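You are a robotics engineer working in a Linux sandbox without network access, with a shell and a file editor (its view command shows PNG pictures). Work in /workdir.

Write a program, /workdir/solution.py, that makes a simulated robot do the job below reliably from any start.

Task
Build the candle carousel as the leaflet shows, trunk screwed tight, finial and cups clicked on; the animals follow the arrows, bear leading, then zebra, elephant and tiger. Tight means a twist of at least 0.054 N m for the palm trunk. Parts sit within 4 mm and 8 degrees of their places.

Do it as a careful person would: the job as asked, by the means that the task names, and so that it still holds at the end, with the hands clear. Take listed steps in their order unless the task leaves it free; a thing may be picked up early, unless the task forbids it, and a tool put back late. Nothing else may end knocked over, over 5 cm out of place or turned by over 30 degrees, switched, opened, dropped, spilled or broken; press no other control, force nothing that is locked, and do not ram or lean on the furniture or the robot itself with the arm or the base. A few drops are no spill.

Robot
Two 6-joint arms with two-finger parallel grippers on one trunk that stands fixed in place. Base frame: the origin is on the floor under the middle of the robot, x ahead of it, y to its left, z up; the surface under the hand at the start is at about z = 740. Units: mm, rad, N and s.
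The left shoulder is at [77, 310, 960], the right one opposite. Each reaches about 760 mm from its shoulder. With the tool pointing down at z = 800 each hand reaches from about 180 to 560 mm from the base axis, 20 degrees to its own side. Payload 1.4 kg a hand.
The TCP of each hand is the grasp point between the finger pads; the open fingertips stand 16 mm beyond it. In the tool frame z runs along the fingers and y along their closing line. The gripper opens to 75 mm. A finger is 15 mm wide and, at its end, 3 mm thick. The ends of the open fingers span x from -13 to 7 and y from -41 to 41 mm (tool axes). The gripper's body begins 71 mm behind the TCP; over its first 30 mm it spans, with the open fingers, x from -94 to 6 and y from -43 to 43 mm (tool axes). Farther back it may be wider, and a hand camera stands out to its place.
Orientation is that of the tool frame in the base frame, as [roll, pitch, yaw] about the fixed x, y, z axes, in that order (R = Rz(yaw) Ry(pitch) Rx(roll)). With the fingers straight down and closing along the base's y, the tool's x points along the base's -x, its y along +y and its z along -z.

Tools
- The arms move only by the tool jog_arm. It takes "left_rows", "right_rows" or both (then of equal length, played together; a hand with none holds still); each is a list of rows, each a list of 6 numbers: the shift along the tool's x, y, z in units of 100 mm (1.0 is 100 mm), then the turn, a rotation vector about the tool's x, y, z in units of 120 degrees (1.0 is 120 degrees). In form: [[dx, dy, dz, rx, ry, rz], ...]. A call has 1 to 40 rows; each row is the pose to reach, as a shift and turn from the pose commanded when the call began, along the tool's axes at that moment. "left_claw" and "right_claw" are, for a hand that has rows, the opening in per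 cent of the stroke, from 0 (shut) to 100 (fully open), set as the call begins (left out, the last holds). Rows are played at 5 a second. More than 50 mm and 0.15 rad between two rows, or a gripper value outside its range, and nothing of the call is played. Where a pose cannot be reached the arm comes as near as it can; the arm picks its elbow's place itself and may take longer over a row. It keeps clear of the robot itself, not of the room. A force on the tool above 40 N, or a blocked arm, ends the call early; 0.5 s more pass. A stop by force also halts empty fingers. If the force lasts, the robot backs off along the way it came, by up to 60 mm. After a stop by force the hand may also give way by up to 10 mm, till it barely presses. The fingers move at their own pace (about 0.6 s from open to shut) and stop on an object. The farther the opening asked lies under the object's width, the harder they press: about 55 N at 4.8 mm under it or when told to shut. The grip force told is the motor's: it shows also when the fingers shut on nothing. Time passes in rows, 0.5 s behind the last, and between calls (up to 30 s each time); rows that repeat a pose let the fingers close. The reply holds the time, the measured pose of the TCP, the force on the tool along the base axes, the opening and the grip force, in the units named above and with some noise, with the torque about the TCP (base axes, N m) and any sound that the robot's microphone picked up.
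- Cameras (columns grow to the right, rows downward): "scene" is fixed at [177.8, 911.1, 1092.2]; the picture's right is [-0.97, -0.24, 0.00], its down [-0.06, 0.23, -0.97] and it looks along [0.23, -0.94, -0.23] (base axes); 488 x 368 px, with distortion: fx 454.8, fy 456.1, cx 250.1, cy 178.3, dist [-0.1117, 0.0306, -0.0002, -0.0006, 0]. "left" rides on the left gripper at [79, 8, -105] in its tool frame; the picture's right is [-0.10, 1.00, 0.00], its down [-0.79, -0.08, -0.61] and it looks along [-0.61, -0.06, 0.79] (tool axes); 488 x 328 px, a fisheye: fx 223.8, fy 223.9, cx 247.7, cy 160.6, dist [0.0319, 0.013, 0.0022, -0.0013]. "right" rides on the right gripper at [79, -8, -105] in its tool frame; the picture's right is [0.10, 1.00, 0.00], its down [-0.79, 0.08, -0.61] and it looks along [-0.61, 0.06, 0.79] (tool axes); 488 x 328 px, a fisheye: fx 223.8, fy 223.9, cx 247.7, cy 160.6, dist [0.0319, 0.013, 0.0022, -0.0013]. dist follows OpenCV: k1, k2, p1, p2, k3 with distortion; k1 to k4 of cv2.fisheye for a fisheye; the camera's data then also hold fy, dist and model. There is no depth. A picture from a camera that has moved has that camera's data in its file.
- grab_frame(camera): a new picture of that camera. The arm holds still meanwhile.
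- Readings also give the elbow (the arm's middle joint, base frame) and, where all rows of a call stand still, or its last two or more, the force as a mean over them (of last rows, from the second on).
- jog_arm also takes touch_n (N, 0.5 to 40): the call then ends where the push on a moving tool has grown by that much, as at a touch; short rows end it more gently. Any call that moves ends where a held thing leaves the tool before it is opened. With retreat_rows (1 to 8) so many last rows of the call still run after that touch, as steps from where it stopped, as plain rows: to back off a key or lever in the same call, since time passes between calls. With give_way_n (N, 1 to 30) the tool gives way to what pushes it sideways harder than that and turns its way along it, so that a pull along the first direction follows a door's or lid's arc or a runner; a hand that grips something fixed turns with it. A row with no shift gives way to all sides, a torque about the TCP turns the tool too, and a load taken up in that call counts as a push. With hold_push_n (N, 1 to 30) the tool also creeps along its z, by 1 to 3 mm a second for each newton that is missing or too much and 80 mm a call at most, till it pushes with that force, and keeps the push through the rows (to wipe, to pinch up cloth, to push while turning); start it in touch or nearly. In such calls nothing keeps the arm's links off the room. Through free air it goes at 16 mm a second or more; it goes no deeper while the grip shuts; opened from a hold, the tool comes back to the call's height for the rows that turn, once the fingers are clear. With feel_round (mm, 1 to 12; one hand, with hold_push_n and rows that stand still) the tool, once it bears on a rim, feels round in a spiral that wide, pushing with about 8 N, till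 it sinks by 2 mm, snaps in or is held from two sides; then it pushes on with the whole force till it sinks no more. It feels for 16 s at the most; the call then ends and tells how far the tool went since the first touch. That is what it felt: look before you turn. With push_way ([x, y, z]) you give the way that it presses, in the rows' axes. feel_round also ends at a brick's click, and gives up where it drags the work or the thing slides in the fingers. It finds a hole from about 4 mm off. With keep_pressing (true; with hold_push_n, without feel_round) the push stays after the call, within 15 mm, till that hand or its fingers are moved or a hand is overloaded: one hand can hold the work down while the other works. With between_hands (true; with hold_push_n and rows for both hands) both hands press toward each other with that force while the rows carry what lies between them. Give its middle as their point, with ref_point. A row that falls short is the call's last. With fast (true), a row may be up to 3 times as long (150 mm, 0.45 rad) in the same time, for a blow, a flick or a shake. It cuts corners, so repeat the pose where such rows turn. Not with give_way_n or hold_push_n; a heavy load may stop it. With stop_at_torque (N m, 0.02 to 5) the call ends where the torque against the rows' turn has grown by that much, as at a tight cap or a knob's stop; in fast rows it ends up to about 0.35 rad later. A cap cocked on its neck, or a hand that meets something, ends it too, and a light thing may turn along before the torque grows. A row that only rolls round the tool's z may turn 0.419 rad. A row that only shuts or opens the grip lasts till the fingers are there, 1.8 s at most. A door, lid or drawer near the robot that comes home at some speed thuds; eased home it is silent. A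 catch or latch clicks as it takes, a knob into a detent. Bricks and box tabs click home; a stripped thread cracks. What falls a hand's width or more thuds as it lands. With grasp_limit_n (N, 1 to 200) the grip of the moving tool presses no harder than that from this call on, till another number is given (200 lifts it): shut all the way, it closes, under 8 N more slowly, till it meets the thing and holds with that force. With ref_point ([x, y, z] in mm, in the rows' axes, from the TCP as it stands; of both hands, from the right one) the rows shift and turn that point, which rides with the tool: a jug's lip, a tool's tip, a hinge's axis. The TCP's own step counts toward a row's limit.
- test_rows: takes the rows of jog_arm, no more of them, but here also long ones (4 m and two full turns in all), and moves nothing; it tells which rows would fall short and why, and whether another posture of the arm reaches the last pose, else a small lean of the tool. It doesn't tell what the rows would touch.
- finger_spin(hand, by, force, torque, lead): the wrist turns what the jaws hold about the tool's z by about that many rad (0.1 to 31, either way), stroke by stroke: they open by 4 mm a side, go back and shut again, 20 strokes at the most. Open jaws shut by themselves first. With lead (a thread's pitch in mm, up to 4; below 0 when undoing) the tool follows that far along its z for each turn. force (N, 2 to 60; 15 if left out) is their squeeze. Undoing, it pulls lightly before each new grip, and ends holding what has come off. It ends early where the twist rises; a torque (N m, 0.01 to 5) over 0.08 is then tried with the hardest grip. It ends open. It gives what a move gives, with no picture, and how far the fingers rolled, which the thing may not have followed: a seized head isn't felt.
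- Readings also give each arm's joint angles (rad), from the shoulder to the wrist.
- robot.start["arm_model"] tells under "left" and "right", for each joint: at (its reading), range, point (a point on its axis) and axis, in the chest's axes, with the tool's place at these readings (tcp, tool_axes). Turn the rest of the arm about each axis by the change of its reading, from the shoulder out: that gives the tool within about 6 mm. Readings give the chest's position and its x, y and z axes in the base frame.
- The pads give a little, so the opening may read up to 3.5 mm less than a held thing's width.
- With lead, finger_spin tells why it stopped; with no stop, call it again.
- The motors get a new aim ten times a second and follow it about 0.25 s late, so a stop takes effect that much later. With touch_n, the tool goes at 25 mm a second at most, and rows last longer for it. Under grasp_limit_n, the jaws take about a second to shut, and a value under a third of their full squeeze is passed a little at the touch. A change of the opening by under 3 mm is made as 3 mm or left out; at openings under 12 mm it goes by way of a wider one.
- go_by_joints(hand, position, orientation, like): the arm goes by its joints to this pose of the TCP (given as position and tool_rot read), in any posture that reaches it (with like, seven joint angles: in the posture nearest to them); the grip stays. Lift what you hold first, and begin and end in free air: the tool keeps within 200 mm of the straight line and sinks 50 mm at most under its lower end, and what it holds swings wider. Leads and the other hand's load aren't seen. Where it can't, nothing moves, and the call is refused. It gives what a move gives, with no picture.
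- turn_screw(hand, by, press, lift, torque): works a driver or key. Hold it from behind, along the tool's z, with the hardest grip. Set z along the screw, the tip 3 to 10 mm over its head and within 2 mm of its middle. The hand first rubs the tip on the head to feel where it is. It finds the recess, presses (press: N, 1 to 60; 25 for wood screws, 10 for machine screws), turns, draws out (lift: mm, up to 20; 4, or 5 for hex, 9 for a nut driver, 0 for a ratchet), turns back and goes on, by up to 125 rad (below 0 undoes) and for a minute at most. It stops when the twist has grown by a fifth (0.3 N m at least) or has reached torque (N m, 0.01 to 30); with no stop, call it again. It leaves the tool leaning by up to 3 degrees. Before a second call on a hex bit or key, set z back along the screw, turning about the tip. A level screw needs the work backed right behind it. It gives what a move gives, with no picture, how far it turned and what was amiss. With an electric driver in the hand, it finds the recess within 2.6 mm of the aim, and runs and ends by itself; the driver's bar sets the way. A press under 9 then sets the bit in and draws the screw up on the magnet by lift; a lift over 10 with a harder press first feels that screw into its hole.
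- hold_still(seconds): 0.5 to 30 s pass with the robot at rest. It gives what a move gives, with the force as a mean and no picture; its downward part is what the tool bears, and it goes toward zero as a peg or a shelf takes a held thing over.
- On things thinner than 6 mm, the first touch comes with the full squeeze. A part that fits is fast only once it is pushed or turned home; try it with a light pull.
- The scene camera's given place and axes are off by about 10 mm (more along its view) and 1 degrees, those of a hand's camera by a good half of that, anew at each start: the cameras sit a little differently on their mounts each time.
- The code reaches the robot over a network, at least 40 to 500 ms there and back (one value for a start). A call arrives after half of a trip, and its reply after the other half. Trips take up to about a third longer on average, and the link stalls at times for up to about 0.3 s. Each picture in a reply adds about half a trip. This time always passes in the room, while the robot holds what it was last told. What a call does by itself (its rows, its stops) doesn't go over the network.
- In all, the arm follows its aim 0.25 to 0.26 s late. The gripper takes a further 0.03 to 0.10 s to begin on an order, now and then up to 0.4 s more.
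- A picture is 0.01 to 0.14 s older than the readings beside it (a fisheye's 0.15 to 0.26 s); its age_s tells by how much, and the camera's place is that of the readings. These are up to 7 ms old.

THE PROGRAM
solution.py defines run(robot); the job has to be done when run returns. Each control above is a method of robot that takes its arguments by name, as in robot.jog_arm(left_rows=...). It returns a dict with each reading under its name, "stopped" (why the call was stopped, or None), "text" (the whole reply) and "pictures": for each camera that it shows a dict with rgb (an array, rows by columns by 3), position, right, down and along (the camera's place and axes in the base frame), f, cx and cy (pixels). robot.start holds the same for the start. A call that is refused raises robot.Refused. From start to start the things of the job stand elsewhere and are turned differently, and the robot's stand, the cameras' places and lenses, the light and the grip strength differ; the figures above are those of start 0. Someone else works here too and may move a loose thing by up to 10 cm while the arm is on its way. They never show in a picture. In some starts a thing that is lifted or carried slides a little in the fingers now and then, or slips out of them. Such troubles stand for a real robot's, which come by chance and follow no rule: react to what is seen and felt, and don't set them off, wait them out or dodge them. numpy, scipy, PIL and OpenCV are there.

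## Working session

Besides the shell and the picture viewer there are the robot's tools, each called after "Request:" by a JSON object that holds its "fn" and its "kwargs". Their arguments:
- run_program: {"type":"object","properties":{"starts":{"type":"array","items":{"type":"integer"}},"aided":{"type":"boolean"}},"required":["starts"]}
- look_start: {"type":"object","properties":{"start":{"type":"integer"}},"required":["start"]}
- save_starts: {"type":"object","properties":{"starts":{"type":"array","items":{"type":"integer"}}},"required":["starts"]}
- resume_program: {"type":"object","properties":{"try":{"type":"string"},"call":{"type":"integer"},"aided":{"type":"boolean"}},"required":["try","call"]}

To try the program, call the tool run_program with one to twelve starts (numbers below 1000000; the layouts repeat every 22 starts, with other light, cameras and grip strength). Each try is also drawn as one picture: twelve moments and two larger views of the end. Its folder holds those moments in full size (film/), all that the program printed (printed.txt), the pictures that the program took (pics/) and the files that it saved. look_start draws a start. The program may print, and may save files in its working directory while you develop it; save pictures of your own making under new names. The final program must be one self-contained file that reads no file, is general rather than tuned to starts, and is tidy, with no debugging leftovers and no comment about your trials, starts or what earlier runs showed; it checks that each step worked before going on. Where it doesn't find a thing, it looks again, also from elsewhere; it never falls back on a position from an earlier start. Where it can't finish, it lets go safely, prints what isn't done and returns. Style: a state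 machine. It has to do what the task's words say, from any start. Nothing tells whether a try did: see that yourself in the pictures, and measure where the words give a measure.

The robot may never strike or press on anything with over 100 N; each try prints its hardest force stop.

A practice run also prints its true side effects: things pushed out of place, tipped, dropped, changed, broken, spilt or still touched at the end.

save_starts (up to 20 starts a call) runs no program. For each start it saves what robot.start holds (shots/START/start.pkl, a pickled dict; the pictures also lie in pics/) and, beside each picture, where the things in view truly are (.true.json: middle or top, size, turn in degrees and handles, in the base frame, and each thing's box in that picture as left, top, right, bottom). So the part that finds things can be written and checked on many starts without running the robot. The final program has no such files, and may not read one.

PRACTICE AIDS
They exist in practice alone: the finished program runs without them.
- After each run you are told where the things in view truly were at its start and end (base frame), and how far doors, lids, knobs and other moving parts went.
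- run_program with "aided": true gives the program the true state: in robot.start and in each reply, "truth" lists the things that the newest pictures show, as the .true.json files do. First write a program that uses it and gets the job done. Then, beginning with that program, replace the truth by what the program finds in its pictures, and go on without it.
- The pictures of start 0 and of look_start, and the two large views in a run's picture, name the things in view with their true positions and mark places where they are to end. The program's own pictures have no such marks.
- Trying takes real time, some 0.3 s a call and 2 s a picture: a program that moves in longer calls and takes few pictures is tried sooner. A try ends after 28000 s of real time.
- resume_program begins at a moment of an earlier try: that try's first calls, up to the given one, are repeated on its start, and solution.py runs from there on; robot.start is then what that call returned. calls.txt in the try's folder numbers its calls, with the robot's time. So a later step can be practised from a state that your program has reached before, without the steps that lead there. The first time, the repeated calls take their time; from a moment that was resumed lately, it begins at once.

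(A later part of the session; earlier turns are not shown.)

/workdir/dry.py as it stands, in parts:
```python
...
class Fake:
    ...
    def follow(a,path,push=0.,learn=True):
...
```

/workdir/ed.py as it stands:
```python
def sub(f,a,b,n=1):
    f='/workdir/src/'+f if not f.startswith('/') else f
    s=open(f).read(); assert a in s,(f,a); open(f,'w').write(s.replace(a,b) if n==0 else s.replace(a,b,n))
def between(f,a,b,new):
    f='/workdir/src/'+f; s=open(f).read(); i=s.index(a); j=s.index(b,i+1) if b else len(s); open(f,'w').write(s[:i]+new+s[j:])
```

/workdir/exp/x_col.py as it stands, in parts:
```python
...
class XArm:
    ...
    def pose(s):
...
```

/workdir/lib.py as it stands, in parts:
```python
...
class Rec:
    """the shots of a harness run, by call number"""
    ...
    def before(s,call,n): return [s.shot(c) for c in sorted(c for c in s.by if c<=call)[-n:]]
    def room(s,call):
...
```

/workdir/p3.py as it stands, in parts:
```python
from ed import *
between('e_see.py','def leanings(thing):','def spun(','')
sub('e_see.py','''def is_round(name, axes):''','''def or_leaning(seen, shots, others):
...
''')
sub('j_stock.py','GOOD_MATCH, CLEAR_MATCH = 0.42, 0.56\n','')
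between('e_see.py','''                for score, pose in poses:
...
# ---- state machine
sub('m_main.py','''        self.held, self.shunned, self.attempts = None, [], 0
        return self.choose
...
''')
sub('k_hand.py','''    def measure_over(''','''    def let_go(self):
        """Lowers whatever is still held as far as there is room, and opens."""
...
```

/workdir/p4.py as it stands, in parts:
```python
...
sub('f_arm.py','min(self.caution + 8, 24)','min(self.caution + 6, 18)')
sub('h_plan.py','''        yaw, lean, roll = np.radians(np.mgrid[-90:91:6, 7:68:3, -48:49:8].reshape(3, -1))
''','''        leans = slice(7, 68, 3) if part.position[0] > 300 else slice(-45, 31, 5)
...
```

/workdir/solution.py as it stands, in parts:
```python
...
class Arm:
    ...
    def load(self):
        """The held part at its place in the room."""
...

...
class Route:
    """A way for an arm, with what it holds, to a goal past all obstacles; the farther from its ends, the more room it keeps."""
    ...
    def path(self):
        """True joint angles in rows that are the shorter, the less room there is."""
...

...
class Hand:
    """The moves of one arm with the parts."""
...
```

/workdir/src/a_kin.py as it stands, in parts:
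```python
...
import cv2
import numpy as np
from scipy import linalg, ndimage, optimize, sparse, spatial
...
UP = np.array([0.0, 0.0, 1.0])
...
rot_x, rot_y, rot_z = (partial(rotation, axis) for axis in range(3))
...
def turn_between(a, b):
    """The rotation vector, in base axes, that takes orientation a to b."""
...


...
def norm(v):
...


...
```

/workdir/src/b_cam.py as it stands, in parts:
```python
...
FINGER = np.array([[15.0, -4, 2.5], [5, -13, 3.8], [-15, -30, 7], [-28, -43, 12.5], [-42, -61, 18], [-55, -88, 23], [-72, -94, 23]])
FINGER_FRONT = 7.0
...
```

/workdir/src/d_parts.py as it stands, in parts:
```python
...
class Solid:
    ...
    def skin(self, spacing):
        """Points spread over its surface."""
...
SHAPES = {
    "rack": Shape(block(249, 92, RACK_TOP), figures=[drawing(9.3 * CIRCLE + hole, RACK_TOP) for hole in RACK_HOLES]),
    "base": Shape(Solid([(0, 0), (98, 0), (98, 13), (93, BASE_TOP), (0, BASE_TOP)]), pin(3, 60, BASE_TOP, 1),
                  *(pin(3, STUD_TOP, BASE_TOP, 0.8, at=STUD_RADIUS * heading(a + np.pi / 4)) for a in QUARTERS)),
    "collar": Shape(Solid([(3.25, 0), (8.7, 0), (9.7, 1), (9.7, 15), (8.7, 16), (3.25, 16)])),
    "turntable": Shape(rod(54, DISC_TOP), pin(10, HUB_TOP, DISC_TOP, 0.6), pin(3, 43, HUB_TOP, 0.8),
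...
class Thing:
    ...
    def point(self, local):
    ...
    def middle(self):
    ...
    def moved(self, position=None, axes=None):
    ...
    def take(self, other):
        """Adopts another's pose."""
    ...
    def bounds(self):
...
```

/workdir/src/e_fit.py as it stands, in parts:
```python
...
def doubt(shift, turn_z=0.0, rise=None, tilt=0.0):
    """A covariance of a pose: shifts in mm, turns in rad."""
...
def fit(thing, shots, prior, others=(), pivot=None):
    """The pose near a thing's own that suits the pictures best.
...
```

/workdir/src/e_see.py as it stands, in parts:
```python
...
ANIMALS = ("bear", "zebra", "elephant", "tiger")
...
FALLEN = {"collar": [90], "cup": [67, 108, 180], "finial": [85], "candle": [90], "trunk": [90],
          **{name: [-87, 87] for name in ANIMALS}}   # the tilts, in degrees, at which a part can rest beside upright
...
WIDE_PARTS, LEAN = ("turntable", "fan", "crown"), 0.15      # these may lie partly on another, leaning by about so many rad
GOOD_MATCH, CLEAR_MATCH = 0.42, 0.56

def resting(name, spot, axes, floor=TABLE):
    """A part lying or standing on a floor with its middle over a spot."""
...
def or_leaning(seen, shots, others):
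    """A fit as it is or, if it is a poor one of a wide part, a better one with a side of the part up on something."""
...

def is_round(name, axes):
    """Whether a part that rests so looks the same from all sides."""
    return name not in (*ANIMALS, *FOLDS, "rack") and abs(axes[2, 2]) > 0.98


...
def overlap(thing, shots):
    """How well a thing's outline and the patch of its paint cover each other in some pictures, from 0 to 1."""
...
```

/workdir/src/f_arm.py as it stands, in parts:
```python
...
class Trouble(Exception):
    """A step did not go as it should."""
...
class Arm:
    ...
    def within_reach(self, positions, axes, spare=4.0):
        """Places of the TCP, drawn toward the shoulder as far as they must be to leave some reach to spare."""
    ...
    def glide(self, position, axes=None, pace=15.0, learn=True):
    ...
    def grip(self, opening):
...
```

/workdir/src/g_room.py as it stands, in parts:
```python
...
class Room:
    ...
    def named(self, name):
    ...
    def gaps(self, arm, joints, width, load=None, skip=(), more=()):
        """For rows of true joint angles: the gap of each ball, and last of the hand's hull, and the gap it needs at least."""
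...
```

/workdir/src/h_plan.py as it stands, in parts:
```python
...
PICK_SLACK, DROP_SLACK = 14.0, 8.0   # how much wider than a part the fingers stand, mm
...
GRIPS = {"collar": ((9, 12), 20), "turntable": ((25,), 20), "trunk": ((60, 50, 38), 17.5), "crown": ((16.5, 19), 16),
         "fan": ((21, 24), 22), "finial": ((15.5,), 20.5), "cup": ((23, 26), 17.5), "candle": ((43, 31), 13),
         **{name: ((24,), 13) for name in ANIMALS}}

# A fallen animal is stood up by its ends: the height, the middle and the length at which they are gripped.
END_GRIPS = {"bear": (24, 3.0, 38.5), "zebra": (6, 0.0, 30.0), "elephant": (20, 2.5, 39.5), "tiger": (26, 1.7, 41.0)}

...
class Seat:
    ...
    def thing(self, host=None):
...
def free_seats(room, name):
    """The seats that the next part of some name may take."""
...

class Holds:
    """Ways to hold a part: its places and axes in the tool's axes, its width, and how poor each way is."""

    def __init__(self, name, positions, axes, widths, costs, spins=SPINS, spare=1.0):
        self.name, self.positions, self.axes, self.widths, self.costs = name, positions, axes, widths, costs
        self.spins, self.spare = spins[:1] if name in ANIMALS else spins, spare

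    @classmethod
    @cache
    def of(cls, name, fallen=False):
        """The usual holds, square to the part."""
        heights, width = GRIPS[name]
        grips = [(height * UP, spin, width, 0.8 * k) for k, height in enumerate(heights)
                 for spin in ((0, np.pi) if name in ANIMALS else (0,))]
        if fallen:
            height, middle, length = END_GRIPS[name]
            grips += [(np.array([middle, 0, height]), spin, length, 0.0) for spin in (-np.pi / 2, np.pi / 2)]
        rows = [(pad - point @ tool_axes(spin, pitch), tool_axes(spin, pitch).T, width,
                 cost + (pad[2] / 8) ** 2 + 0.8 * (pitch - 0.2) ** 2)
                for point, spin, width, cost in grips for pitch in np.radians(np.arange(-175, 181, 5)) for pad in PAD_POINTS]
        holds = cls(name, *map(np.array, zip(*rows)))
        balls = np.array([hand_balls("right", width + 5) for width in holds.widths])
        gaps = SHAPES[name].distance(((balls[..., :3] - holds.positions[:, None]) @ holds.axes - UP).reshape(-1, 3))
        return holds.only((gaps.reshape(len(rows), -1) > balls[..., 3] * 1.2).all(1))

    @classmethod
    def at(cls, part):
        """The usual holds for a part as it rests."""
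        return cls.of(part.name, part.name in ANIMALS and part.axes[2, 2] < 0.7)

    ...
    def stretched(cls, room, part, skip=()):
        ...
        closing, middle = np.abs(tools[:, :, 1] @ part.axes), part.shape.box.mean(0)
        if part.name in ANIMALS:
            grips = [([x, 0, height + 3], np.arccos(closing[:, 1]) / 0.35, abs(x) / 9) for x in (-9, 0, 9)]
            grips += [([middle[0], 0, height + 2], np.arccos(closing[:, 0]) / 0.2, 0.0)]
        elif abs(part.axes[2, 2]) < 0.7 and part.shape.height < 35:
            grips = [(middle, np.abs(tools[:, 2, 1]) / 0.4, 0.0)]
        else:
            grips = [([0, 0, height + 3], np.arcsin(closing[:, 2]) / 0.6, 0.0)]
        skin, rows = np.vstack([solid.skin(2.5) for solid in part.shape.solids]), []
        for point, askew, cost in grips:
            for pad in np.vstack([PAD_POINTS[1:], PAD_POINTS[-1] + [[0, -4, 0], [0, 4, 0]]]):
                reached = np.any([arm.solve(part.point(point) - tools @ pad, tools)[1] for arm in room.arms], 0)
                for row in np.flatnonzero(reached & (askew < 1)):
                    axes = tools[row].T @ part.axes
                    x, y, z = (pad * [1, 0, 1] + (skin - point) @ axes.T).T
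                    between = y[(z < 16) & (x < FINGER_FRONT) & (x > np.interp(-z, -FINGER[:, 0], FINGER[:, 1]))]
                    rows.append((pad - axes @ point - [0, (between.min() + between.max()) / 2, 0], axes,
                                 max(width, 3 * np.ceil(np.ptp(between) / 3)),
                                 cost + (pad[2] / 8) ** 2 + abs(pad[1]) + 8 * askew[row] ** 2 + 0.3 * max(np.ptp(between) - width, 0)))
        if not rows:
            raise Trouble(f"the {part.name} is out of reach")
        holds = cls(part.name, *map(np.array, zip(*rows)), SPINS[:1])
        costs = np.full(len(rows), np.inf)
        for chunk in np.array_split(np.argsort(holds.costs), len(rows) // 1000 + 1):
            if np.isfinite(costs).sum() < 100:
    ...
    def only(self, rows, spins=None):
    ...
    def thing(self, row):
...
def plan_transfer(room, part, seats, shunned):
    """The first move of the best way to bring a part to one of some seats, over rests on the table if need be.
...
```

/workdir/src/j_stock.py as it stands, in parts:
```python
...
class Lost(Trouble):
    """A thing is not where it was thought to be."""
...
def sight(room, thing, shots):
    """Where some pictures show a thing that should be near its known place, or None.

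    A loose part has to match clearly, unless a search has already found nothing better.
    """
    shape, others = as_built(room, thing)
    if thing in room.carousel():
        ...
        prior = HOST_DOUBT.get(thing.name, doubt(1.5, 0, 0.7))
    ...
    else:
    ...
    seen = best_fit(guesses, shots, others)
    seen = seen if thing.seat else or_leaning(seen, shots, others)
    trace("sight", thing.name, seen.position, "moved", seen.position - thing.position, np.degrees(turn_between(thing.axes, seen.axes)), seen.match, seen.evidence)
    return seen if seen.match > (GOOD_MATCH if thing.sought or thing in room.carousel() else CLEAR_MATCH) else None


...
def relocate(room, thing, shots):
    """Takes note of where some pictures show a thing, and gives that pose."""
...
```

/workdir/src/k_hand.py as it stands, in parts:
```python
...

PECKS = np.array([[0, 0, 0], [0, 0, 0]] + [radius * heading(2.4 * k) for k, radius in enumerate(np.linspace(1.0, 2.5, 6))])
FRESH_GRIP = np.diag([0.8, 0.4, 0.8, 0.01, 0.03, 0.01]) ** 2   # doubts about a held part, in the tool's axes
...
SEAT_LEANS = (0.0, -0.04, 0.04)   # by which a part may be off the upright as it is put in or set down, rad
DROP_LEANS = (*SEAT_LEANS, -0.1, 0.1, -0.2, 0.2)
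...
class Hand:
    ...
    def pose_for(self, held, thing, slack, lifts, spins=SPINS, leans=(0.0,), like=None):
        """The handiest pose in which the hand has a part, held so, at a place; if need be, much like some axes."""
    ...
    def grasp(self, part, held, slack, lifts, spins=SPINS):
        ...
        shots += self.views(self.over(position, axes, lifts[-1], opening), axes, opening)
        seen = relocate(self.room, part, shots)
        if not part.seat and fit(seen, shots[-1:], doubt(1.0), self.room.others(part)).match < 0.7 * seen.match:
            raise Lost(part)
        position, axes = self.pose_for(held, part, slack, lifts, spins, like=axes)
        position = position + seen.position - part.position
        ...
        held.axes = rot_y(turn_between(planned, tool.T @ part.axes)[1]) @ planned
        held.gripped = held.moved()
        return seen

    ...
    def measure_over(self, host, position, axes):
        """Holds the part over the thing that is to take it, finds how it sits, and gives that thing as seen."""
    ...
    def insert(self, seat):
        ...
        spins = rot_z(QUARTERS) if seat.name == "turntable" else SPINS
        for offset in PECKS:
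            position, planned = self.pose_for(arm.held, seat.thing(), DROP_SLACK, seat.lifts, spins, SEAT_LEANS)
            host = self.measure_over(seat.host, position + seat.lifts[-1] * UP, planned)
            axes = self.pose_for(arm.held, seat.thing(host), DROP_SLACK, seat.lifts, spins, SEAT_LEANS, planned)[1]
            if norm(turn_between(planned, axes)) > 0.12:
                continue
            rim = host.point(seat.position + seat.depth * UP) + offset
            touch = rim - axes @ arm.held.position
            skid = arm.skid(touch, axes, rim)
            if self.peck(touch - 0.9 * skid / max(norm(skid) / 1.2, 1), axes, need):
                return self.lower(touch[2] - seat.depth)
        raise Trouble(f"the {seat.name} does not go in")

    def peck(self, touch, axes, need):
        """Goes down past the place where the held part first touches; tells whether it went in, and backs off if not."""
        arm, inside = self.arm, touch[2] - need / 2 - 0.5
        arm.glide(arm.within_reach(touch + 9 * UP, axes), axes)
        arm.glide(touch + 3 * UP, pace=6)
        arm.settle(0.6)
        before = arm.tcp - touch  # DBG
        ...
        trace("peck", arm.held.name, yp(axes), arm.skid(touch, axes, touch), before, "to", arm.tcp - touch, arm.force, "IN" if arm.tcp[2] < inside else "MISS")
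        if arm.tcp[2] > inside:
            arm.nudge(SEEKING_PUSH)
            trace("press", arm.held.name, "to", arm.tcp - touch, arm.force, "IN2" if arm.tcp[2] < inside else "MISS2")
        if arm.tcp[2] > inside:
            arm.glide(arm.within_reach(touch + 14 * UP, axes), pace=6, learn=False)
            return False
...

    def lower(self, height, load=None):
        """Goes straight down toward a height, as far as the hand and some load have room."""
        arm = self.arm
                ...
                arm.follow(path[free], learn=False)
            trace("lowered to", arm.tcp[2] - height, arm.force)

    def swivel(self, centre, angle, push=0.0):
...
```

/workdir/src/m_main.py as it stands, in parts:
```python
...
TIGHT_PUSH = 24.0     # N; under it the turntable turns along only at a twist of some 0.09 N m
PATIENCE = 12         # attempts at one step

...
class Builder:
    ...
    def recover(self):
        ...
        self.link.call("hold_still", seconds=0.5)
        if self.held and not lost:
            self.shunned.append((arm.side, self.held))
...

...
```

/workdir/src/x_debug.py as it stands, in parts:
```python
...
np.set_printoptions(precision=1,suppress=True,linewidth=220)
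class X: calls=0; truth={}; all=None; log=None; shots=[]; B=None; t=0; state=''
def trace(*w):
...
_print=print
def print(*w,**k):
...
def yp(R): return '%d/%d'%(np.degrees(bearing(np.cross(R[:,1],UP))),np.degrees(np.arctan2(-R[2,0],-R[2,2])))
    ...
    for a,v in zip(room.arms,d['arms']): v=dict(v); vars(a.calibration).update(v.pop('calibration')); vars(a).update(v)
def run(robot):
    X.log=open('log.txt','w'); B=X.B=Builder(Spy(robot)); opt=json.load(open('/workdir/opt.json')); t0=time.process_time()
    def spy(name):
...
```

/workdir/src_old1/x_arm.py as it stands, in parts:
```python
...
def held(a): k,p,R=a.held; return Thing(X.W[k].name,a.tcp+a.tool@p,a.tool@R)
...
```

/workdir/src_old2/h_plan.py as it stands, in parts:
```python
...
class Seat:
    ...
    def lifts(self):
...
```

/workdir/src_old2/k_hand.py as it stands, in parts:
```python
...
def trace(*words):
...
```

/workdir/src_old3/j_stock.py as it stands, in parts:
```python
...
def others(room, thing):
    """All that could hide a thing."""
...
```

View /workdir/v/a.png

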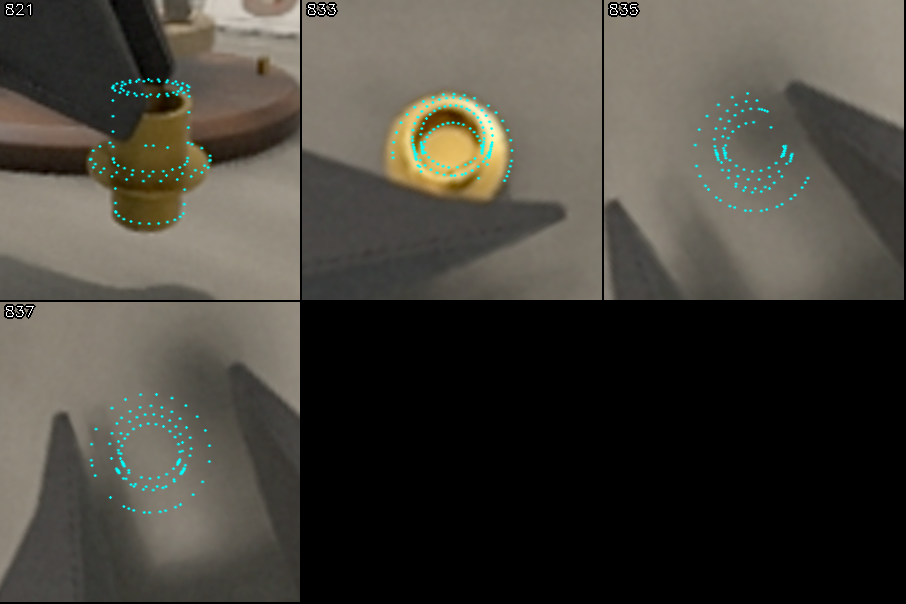

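```bash
cd /workdir; python3 - <<'EOF'
from ed import *
# (a) and re-plan after another attitude
sub('k_hand.py','''        seen = relocate(self.room, part, shots)
        if not part.seat and fit(seen, shots[-1:], doubt(1.0), self.room.others(part)).match < 0.7 * seen.match:
            raise Lost(part)
''','''        upward, seen = part.axes[:, 2], relocate(self.room, part, shots)
        last = fit(seen, shots[-1:], doubt(1.0), self.room.others(part))
        if not part.seat and last.evidence > 12 and last.match < 0.7 * seen.match:
            raise Lost(part)
        if upward @ seen.axes[:, 2] < 0.85:
            raise Trouble(f"the {part.name} lies otherwise than it seemed")
''')
sub('m_main.py','if self.held and not lost:','if self.held and (not lost or lost.sought):')
sub('m_main.py','PATIENCE = 12 ','PATIENCE = 18 ')
# (b)
sub('e_see.py','GOOD_MATCH, CLEAR_MATCH = 0.42, 0.56','GOOD_MATCH, CLEAR_MATCH, SURE_MATCH = 0.42, 0.56, 0.72')
sub('e_see.py','''def is_round(name, axes):''','''def or_tumbled(seen, shots, others, floor):
    """A fit as it is or, if it is no sure one of a small part, a clearly better one with the part resting in another way."""
    if seen.name not in FALLEN or seen.match > SURE_MATCH:
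        return seen
    poses = [resting(seen.name, seen.middle(), rot_z(yaw) @ axes, floor) for axes in rot_x(np.radians([0] + FALLEN[seen.name]))
             for yaw in np.arange(1 if is_round(seen.name, axes) else 12) * np.pi / 6]
    fits = [fit(pose, shots, doubt(3, 0.0 if is_round(pose.name, pose.axes) else 0.25, 0.8), others) for pose in poses]
    tumbled = max(fits, key=lambda other: other.match)
    trace("tumbled", seen.name, seen.match, tumbled.match, tumbled.axes[:, 2], overlap(tumbled, shots), overlap(seen, shots))
    return tumbled if tumbled.match > max(seen.match + 0.08, CLEAR_MATCH) and overlap(tumbled, shots) > 0.8 * overlap(seen, shots) else seen


def is_round(name, axes):''')
sub('j_stock.py','''    seen = seen if thing.seat else or_leaning(seen, shots, others)
''','''    seen = seen if thing.seat else or_leaning(seen, shots, others)
    seen = or_tumbled(seen, shots, others, thing.bounds()[0][2] + 1) if thing.sought else seen
''')
# (c)
sub('h_plan.py','''# A fallen animal is stood up by its ends: the height, the middle and the length at which they are gripped.
END_GRIPS = {"bear": (24, 3.0, 38.5), "zebra": (6, 0.0, 30.0), "elephant": (20, 2.5, 39.5), "tiger": (26, 1.7, 41.0)}''',
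'''# A fallen animal is stood up by its ends, a cup also by its dish: the height, the middle and the width of that grip.
END_GRIPS = {"bear": (24, 3.0, 38.5), "zebra": (6, 0.0, 30.0), "elephant": (20, 2.5, 39.5), "tiger": (26, 1.7, 41.0),
             "cup": (13, 0.0, 28.0)}''')
sub('h_plan.py','part.name in ANIMALS and part.axes[2, 2] < 0.7)','part.name in END_GRIPS and part.axes[2, 2] < 0.7)')
sub('h_plan.py','''class Holds:''','''def pinched(points):
    """The places along the closing line of those of some points, in the tool's axes, that lie between the fingers."""
    x, y, z = points.T
    return y[(z < 16) & (x < FINGER_FRONT) & (x > np.interp(-z, -FINGER[:, 0], FINGER[:, 1]))]


class Holds:''')
sub('h_plan.py','''                    x, y, z = (pad * [1, 0, 1] + (skin - point) @ axes.T).T
                    between = y[(z < 16) & (x < FINGER_FRONT) & (x > np.interp(-z, -FINGER[:, 0], FINGER[:, 1]))]
''','''                    between = pinched(pad * [1, 0, 1] + (skin - point) @ axes.T)
''')
# (d) (e) (f)
sub('k_hand.py','np.linspace(1.0, 2.5, 6)','np.linspace(1.0, 3.0, 7)')
sub('k_hand.py','''        held.gripped = held.moved()
''','''        held.gripped = copy(held)
''')
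between('k_hand.py','        for offset in PECKS:','    def peck(','''        for offset in PECKS:
            try:
                position, planned = self.pose_for(arm.held, seat.thing(), DROP_SLACK, seat.lifts, spins, SEAT_LEANS)
            except Trouble:
                position, planned = self.pose_for(arm.held.gripped, seat.thing(), DROP_SLACK, seat.lifts, spins, DROP_LEANS)
            host = self.measure_over(seat.host, position + seat.lifts[-1] * UP, planned)
            axes = self.pose_for(arm.held, seat.thing(host), DROP_SLACK, seat.lifts, spins, SEAT_LEANS, planned)[1]
            if norm(turn_between(planned, axes)) > 0.12:
                continue
            rim = host.point(seat.position + seat.depth * UP) + offset
            touch = rim - axes @ arm.held.position
            skid = arm.skid(touch, axes, rim)
            if (self.peck(touch - 0.9 * skid / max(norm(skid) / 1.2, 1), axes, need)
                    and self.lower(touch[2] - seat.depth) < max(seat.depth / 2, 8)):
                return
            arm.glide(arm.within_reach(touch + 14 * UP, axes), pace=6, learn=False)
        raise Trouble(f"the {seat.name} does not go in")

''')
sub('k_hand.py','''tells whether it went in, and backs off if not."""''','''tells whether it went in."""''')
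sub('k_hand.py','''        if arm.tcp[2] > inside:
            arm.glide(arm.within_reach(touch + 14 * UP, axes), pace=6, learn=False)
            return False
        return True
''','''        return arm.tcp[2] < inside
''')
sub('k_hand.py','''as far as the hand and some load have room."""''','''as far as the hand and some load have room; gives by how much it is held up."""''')
sub('k_hand.py','''            trace("lowered to", arm.tcp[2] - height, arm.force)
''','''            trace("lowered to", arm.tcp[2] - height, arm.tcp[2] - arm.goal[0][2], arm.force)
        return arm.tcp[2] - arm.goal[0][2]
''')
EOF
sed -n 1,30p src/a_kin.py; cat > h13.py <<'EOF'
from lib import *
for name in GRIPS:
    for fallen in ([False,True] if name in END_GRIPS else [False]):
        h=Holds.of(name,fallen); skin=np.vstack([s.skin(1.5) for s in SHAPES[name].solids])
        w=np.array([np.ptp(pinched(p+skin@a.T)) for p,a in zip(h.positions,h.axes)])
        bad=w>h.widths+4
        print(name,fallen,len(w),bad.sum(),sorted({yp(a.T).split('/')[1] for a in h.axes[bad]},key=int), np.round(np.sort((w-h.widths)[bad])[::8]))
EOF
sed -i 's/^import numpy as np/from copy import copy\nimport numpy as np/' /dev/null; python3 h13.py
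```

```text
"""Builds the candle carousel.

The hands' cameras survey the table, which also calibrates the arms.  A state machine then takes the
leaflet's steps in turn: it plans a hold, picks the part, sets it on its seat, fastens it and checks it.
"""
from collections import Counter
from contextlib import suppress
from functools import cache, partial

import cv2
import numpy as np
from scipy import linalg, ndimage, optimize, sparse, spatial
from scipy.spatial.transform import Rotation

cv2.setNumThreads(1)

# ---------------------------------------------------------------- geometry

UP = np.array([0.0, 0.0, 1.0])
DOWN = np.diag([-1.0, 1.0, -1.0])
TABLE = 740.0


def rotation(axis, angle):
    """Rotations about a base axis, one for each angle."""
    i, j = (axis + 1) % 3, (axis + 2) % 3
    m = np.zeros(np.shape(angle) + (3, 3))
    m[..., axis, axis], m[..., i, i], m[..., j, j] = 1, np.cos(angle), np.cos(angle)
    m[..., j, i], m[..., i, j] = np.sin(angle), -np.sin(angle)
    return m
collar False 432 0 [] []
turntable False 72 0 [] []
trunk False 570 0 [] []
crown False 45 0 [] []
fan False 66 0 [] []
finial False 216 0 [] []
cup False 164 37 ['-175', '-165', '-160', '-155', '-150', '-145', '-140', '-105', '-100', '105', '115', '119', '125', '130', '135', '140', '145', '150', '155', '160', '165', '170', '175', '180'] [ 5. 10. 10. 10. 10.]
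cup True 596 37 ['-175', '-165', '-160', '-155', '-150', '-145', '-140', '-105', '-100', '105', '115', '119', '125', '130', '135', '140', '145', '150', '155', '160', '165', '170', '175', '180'] [ 5. 10. 10. 10. 10.]
candle False 432 0 [] []
bear False 432 0 [] []
bear True 864 0 [] []
zebra False 432 0 [] []
zebra True 774 36 ['-25', '5', '10', '14', '20', '25', '29', '35', '70', '80'] [7. 9. 9. 9. 9.]
elephant False 432 0 [] []
elephant True 864 0 [] []
tiger False 432 0 [] []
tiger True 846 0 [] []sed: couldn't edit /dev/null: not a regular file
```

```bash
cd /workdir; python3 - <<'EOF'
from ed import *
sub('a_kin.py','from contextlib import suppress\n','from contextlib import suppress\nfrom copy import copy\n')
sub('h_plan.py','''        return holds.only((gaps.reshape(len(rows), -1) > balls[..., 3] * 1.2).all(1))
''','''        spans = np.array([np.ptp(pinched(position + fine_skin(name) @ axes.T)) for position, axes in zip(holds.positions, holds.axes)])
        return holds.only((gaps.reshape(len(rows), -1) > balls[..., 3] * 1.2).all(1) & (spans < holds.widths + 4))
''')
sub('h_plan.py','''def pinched(points):''','''@cache
def fine_skin(name):
    return np.vstack([solid.skin(2.5) for solid in SHAPES[name].solids])


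def pinched(points):''')
sub('h_plan.py','''        skin, rows = np.vstack([solid.skin(2.5) for solid in part.shape.solids]), []
''','''        rows = []
''')
sub('h_plan.py','(skin - point) @ axes.T)','(fine_skin(part.name) - point) @ axes.T)')
EOF
python3 h13.py | grep "cup\|zebra\|crown\|fan\|turnt"; ls runs/055_start109/m1*.pkl; cat > h14.py <<'EOF'
from lib import *
import lib,time
lib.trace=lambda *w: lib._print('   ',*[('%.2f'%x if isinstance(x,float) else x) for x in w])
for run,call,name,n in (('055_start109',1005,'cup',5),('055_start109',1025,'cup',5),('055_start109',1075,'cup',5),('055_start109',1092,'cup',5),('055_start103',131,'collar',5),('055_start103',344,'collar',5),('055_start111',858,'cup',5),('055_start109',1129,'cup',4),('055_start109',881,'cup',4)):
    R=Rec(run); room=R.room(call-1); S=R.before(call,n); c=[t for t in room.named(name) if not t.seat]
    if not c: continue
    th=min(c,key=lambda t:norm(t.position-S[-1].tcp)); th.sought=True; t0=time.time()
    print(run,call,th.position,th.axes[:,2]); s=sight(room,th,S); print('->',s and s.axes[:,2],'%.1fs'%(time.time()-t0))
R=Rec('055_start109'); room=R.room(1129); part=[t for t in room.named('cup') if not t.seat][0]
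for k in range(4):
    t0=time.time(); p,arm,held,tg=plan_transfer(room,part,free_seats(room,'cup'),[]); print(held.width,'%.1fs'%(time.time()-t0))
    if isinstance(tg,Seat): break
    print('rest tilt',np.degrees(np.arccos(tg.axes[2,2]))); part.take(tg); room.fetched.append(part)
EOF
python3 h14.py
```

```text
turntable False 72 0 [] []
crown False 45 0 [] []
fan False 66 0 [] []
cup False 130 3 ['105', '119', '125'] [5.]
cup True 562 3 ['105', '119', '125'] [5.]
zebra False 432 0 [] []
zebra True 738 0 [] []
runs/055_start109/m1013.pkl
runs/055_start109/m1045.pkl
runs/055_start109/m1055.pkl
runs/055_start109/m1064.pkl
runs/055_start109/m1080.pkl
runs/055_start109/m1112.pkl
runs/055_start109/m1120.pkl
runs/055_start109/m1129.pkl
runs/055_start109/m1130.pkl
runs/055_start109/m1131.pkl
runs/055_start109/m1132.pkl
runs/055_start109/m1133.pkl
runs/055_start109/m1134.pkl
runs/055_start109/m122.pkl
runs/055_start109/m146.pkl
runs/055_start109/m186.pkl
055_start109 1005 [570.92 153.13 740.27] [0. 0. 1.]
    tumbled cup 0.62 0.83 [ 0. -0. -1.] 0.93 0.86
    sight cup [572.98 153.81 769.28] moved [ 2.06  0.69 29.  ] [180.  -0.   0.] 0.83 430.88
-> [ 0. -0. -1.] 1.8s
055_start109 1025 [575.25 152.56 740.15] [-0.07  0.05  1.  ]
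    tumbled cup 0.53 0.83 [ 0.  0. -1.] 0.89 0.83
    sight cup [584.95 149.24 768.4 ] moved [ 9.7  -3.32 28.24] [-177.21    0.     -6.29] 0.83 382.48
-> [ 0.  0. -1.] 1.9s
055_start109 1075 [357.   -72.74 740.5 ] [ 0. -0.  1.]
    tumbled cup 0.54 0.65 [ 0.  0. -1.] 0.89 0.86
    sight cup [356.46 -73.14 770.55] moved [-0.54 -0.4  30.05] [180.   0.  -0.] 0.65 381.95
-> [ 0.  0. -1.] 1.8s
055_start109 1092 [356.26 -73.01 741.11] [ 0. -0.  1.]
    tumbled cup 0.57 0.69 [-0.  0. -1.] 0.91 0.91
    sight cup [355.97 -73.95 770.78] moved [-0.3  -0.94 29.66] [180.   0.  -0.] 0.69 426.68
-> [-0.  0. -1.] 1.7s
055_start103 131 [ 391.2  -128.77  757.67] [ 0. -0.  1.]
    tumbled collar 0.52 0.74 [0.95 0.32 0.  ] 0.65 0.65
    sight collar [ 381.72 -130.94  768.21] moved [-9.48 -2.17 10.54] [59.47 82.74 82.74] 0.74 313.18
-> [0.95 0.32 0.  ] 1.5s
055_start103 344 [ 381.35 -132.54  767.94] [0.94 0.34 0.  ]
    tumbled collar 0.71 0.71 [0.94 0.34 0.  ] 0.70 0.71
    sight collar [ 380.86 -132.12  767.98] moved [-0.5   0.41  0.04] [ 0.68 -1.61  0.1 ] 0.71 226.36
-> [0.94 0.34 0.03] 1.3s
055_start111 858 [ 415.92 -368.92  739.69] [ 0. -0.  1.]
    tumbled cup 0.71 0.71 [0. 0. 1.] 0.86 0.86
    sight cup [ 414.82 -368.88  739.64] moved [-1.1   0.05 -0.05] [-0.  0.  0.] 0.71 435.81
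-> [0. 0. 1.] 1.7s
055_start109 881 [734.28  79.51 739.83] [ 0. -0.  1.]
    sight cup [734.73  79.07 739.47] moved [ 0.45 -0.44 -0.37] [ 0.  0. -0.] 0.77 140.09
-> [ 0. -0.  1.] 0.1s
    plan cup [362.98 -78.63 769.91] 26.85 start 3.04 right -90/-130 [-9.96  0.   -1.36] -> ('rest', array([ 388.91, -318.17,  757.55]))
28.0 17.4s
rest tilt 108.0
    plan cup [ 388.91 -318.17  757.55] 14.32 start 2.08 right -90/-70 [-10.72   0.    15.45] -> ('rest', array([370.8 , -36.39, 748.  ]))
28.0 16.3s
rest tilt 67.0
    plan cup [370.8  -36.39 748.  ] 4.89 start 1.50 right 0/-35 [-14.91   0.    28.3 ] -> [ 584.54 -106.21  757.91]
17.5 0.6s
```

```bash
cd /workdir; for r in runs/055_*; do echo $r $(stat -c %y $r/m6?.pkl | head -1 | cut -c12-19) $(stat -c %y $r/log.txt | cut -c12-19) $(tail -1 $r/log.txt); done; ls runs/055_start100 | grep -v "^s[0-9]\|^m[0-9]"; ls runs/055_start100/pics | wc -l; df -h /workdir | tail -1; du -sh runs; cat dry.py | head -70
```

```text
runs/055_start100 11:41:44 12:26:59 1007 END t1810 cpu113
runs/055_start101 11:39:04 12:38:36 1452 END t2167 cpu150
runs/055_start102 11:41:54 12:28:03 1048 END t1863 cpu121
runs/055_start103 11:42:06 12:41:54 1417 END t2472 cpu141
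runs/055_start104 11:42:05 12:36:35 1287 END t2093 cpu128
runs/055_start105 11:41:23 12:27:50 1196 END t1773 cpu124
runs/055_start106 11:42:04 12:26:09 1087 END t1652 cpu135
runs/055_start107 11:39:10 12:28:04 1206 END t1828 cpu121
runs/055_start108 11:41:16 12:49:01 1695 END t2600 cpu161
runs/055_start109 11:42:02 12:26:43 1136 END t1714 cpu159
runs/055_start110 11:40:12 12:36:07 1332 END t2367 cpu155
runs/055_start111 11:40:10 12:29:32 1205 END t2005 cpu119
calls.txt
film
film.png
log.txt
pics
printed.txt
shots2.pkl
solution.py
598
/dev/vda        252G   11G   71G  14% /
9.4G	runs
# kinematic dry run of the whole state machine, vision stubbed
import lib,sys,time,pickle,traceback
from lib import *
import i6
G=lib.__dict__
_bs=Route.by_search
class Fake:
    class Refused(Exception): pass
    def __init__(s): s.q={}; s.w={k:75. for k in SIDES}; s.calls=0; s.rows=0; s.looks=0; s.B=None
    def reply(s):
        r=dict(t=1,stopped=None,text='',heard='snap' if s.state=='click' else None)
        for side in SIDES:
            j=s.q[side]; way=1 if side=='right' else -1
            r[side+'_joint angles']=[way*j[0],j[1],0,j[2]+np.pi/2,j[3]+np.pi/2,-way*j[4]+np.pi/2,-way*j[5]]; r[side+'_width']=s.w[side]; r[side+'_contact_force']=[0,0,0]
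        return r
def run_layout(k,verbose=False):
    room=i6.world(k); room.clutter=room.clutter[0]; F=Fake(); F.state=''
    for a in room.arms: F.q[a.side]=a.joints
    F.start=F.reply(); B=Builder(F); out=[]; W=[]; NS=[]; t0=time.time()
    B.room.things,B.room.clutter=room.things,room.clutter
    for a,b in zip(B.room.arms,room.arms): a.calibration.values=b.calibration.values; a.locate(); a.goal=a.tcp,a.tool
    def follow(a,path,push=0.,learn=True):
        a.goal=a.calibration.forward(path[-1]); q=a.calibration.motor_joints(path[-1]); a.joints=a.aim=F.q[a.side]=q; a.play=0; a.locate(); F.calls+=1; F.rows+=len(path)
        if F.state=='click' and push: B.link.clicks+=1
        g,l=B.room.gaps(a,np.array(path),a.width,None,more=B.room.other_arm(a))
        g=g[:,:-1]; l=l[:-1]; g=g[:,(2*len(FINGER_BALLS) if F.state in('click','screw','tow') else 0):]
        if g.min()<0 and F.state!='tow':
            i,b=np.unravel_index(g.argmin(),g.shape); b+=len(l)-g.shape[1]; hb=hand_balls(a.side,a.width); p,R=a.calibration.forward(path[i]); P=p+R@hb[min(b,len(hb)-1),:3]
            near=min(B.room.things+[B.room.clutter],key=lambda t:t.distance(P[None],99)[0])
            out.append('<gap%.0f b%d row%d/%d %s %s %s>'%(g.min(),b,i,len(path),F.state,'.'.join(f.name for f in traceback.extract_stack()[-4:-1]),getattr(near,'name','clutter')))
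    def grip(a,o): a.width=F.w[a.side]=max(o,B.held.width-1 if o==0 else 0); F.calls+=1
    def look(a):
        F.calls+=1; F.looks+=1
        class S: covered=False; place=a.tcp+a.tool@MOUNT[a.side][0]
        return S
    Arm.follow=follow; Arm.grip=grip; Arm.look=look; Arm.relax=lambda a:None; Arm.nudge=lambda a,p:None; Arm.anchor=lambda a:None; F.hold_still=lambda **k:F.reply()
    Hand.look_in_hand=lambda *a:None; G['align']=lambda *a:None; G['hand_mask']=G['blade_mask']=lambda *a:False; G['best_fit']=lambda g,*a:g[0][0]
    def seen(t): s=t.moved(); s.match=1; s.covariance=np.eye(6); return s
    G['fit']=lambda t,*a:seen(t)
    G['sight']=lambda room,t,shots:seen(t); G['sight_on_seat']=lambda room,p,seat,shots:(p,True); G['follow_turntable']=lambda *a:-3.
    def tr(*w):
        if verbose: print('   ',*[('%.2f'%x if isinstance(x,float) else x) for x in w])
        if w[0]=='plan': out.append('%s%s%.0f/%.0f%s'%(w[1][:3],w[6][0].upper(),w[5],w[3],'r' if isinstance(w[-1],tuple) else ''))
        if w[0]=='fetch': out.append('FETCH:%s%s%.0f(w%d h%.0f)'%(w[1][:3],w[6][0].upper(),w[5],w[8],w[10]))
        if w[0]=='grip plan': out.append('[%s%.0f]'%(w[3][0],w[2]))
        if w[0]=='watched from': W.append((w[1],w[4],np.degrees(np.arccos(abs(w[2][1])))))
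        if w[0]=='towed': out.append('TOW%s %.1f'%(w[2][:2].astype(int),w[3]))
        if w[0]=='peck' and w[1] in('cup','candle'): out.append('(%s)'%w[2])
    def pr(*w):
        m='***'+' '.join(map(str,w))+'***'
        if m not in out[-6:]: out.append(m)
    G['trace']=tr; G['print']=pr
    def bs(r):
        t=time.time(); c=_bs(r); NS.append(time.time()-t); return c
    Route.by_search=bs
    def spy(n):
        f=getattr(B,n)
        def g(): F.state=n; return f()
        g.__name__=n; setattr(B,n,g)
    for n in 'choose plan pick set_down insert verify look_again click screw tow search find_carousel recover inspect finish'.split(): spy(n)
    B.survey=B.choose
    try: B.run()
    except Exception: out.append(traceback.format_exc())
    out.append('| watch n%d %s search n%d max%.0fs'%(len(W),np.percentile(W,[10,50,90],0).T.astype(int).tolist(),len(NS),max(NS+[0])))
    sys.stdout.write('L%d %.0fs c%d r%d p%d %s\n'%(k,time.time()-t0,F.calls,F.rows,F.looks,' '.join(out))); sys.stdout.flush()
    return B
print=__builtins__.print if hasattr(__builtins__,'print') else __builtins__['print']
if __name__=='__main__':
    for k in sys.argv[1:]: run_layout(int(k.rstrip('v')),k.endswith('v'))
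```

```bash
cd /workdir; sed -i 's/s.match=1; s.covariance/s.match=1; s.evidence=99; s.covariance/' dry.py; python3 - <<'EOF'
from ed import *
sub('x_debug.py',"opt=json.load(open('/workdir/opt.json'));","opt=OPT;")
sub('x_debug.py',"def run(robot):","""OPT={}
_travel=Hand.travel
def travel(h,joints,width):
    a=h.arm
    if OPT.get('drop') and a.held and not hasattr(a.held,'rolled'):
        a.held.rolled=True; rng=np.random.default_rng()
        if rng.random()<OPT['drop']*OPT.get('w',{}).get(a.held.name,1) and X.drops<OPT.get('most',4):
            X.drops+=1; path=Route(h.room,a,joints,width).path(); k=rng.integers(2,8); a.follow(path[:k],learn=False)
            trace('INJECT drop',a.held.name,a.load().middle(),'row',k,len(path)); w=a.width; a.grip(w+9); a.link.call('hold_still',seconds=0.5); a.grip(0); raise Trouble('the held thing left the tool (injected)')
    return _travel(h,joints,width)
Hand.travel=travel
def run(robot):""")
sub('x_debug.py',"class X: calls=0;","class X: drops=0; calls=0;")
EOF
cat > mk.sh <<'EOF'
#!/bin/bash
cd /workdir
if [ "$1" = final ]; then cat src/[a-w]_*.py | grep -v '^ *trace(' | grep -v '# DBG$' > solution.py; else (cat src/[a-w]_*.py src/x_debug.py $2; echo "OPT=$(cat opt.json)") > solution.py; fi
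python3 -m py_compile solution.py && echo built $(wc -l < solution.py)
EOF
(python3 dry.py 2 > a1.txt & python3 dry.py 5 > a2.txt; wait); cat a1.txt a2.txt
```

```text
L2 61s c772 r2647 p257 colR1/3 turR1/1 FETCH:beaL2(w15 h2) beaR1/6 zebR0/1 eleR1/1 tigR0/1 truR0/0 croR2/3 fanR2/3 FETCH:finL3(w30 h4) finL4/5 [r1] cupR2/5 (39/49) [r3] cupL2/3 (-40/54) [r4] cupL2/13r cupR2/5 (-100/-39) [r4] cupR2/6 (129/-24) [r5] canL1/1 (-50/54) canR1/1 (29/59) canR2/4 (-100/-30) canR2/5 (129/-44) ***the carousel is built*** | watch n39 [[279, 280, 350], [6, 15, 20], [17, 36, 72]] search n22 max2s
L5 50s c753 r2489 p253 colR2/3 turR1/2 beaR0/6 zebR1/1 eleR2/3 tigL1/1 truL0/1 croR2/4 fanR2/3 finL4/16r finL2/3 [r2] cupL4/6 (-40/54) [r4] cupR2/4 (-80/-39) [r4] [r2] TOW[-38 -32] 1.0 cupL3/8 (-91/59) [r6] cupR3/8 (88/60) [r5] canL1/1 (-41/59) canR0/1 (28/60) canL1/3 (-91/64) canR1/5 (78/65) ***the carousel is built*** | watch n37 [[219, 280, 308], [6, 16, 26], [17, 36, 79]] search n19 max1s
```

```bash
cd /workdir; echo "{'drop':0.12,'most':4,'w':{'cup':0.7,'candle':0.7,'trunk':1.5,'crown':1.5,'fan':1.5,'finial':1.5}}" > opt.json; ./mk.sh dbg; tail -2 solution.py; cp -r src src_old6
```

```text
built 2837
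        pickle.dump((X.shots,{a.side:vars(a.calibration) for a in B.room.arms}),open('shots2.pkl','wb')); trace('END t%.0f cpu%.0f'%(X.t,time.process_time()-t0))
OPT={'drop':0.12,'most':4,'w':{'cup':0.7,'candle':0.7,'trunk':1.5,'crown':1.5,'fan':1.5,'finial':1.5}}
```

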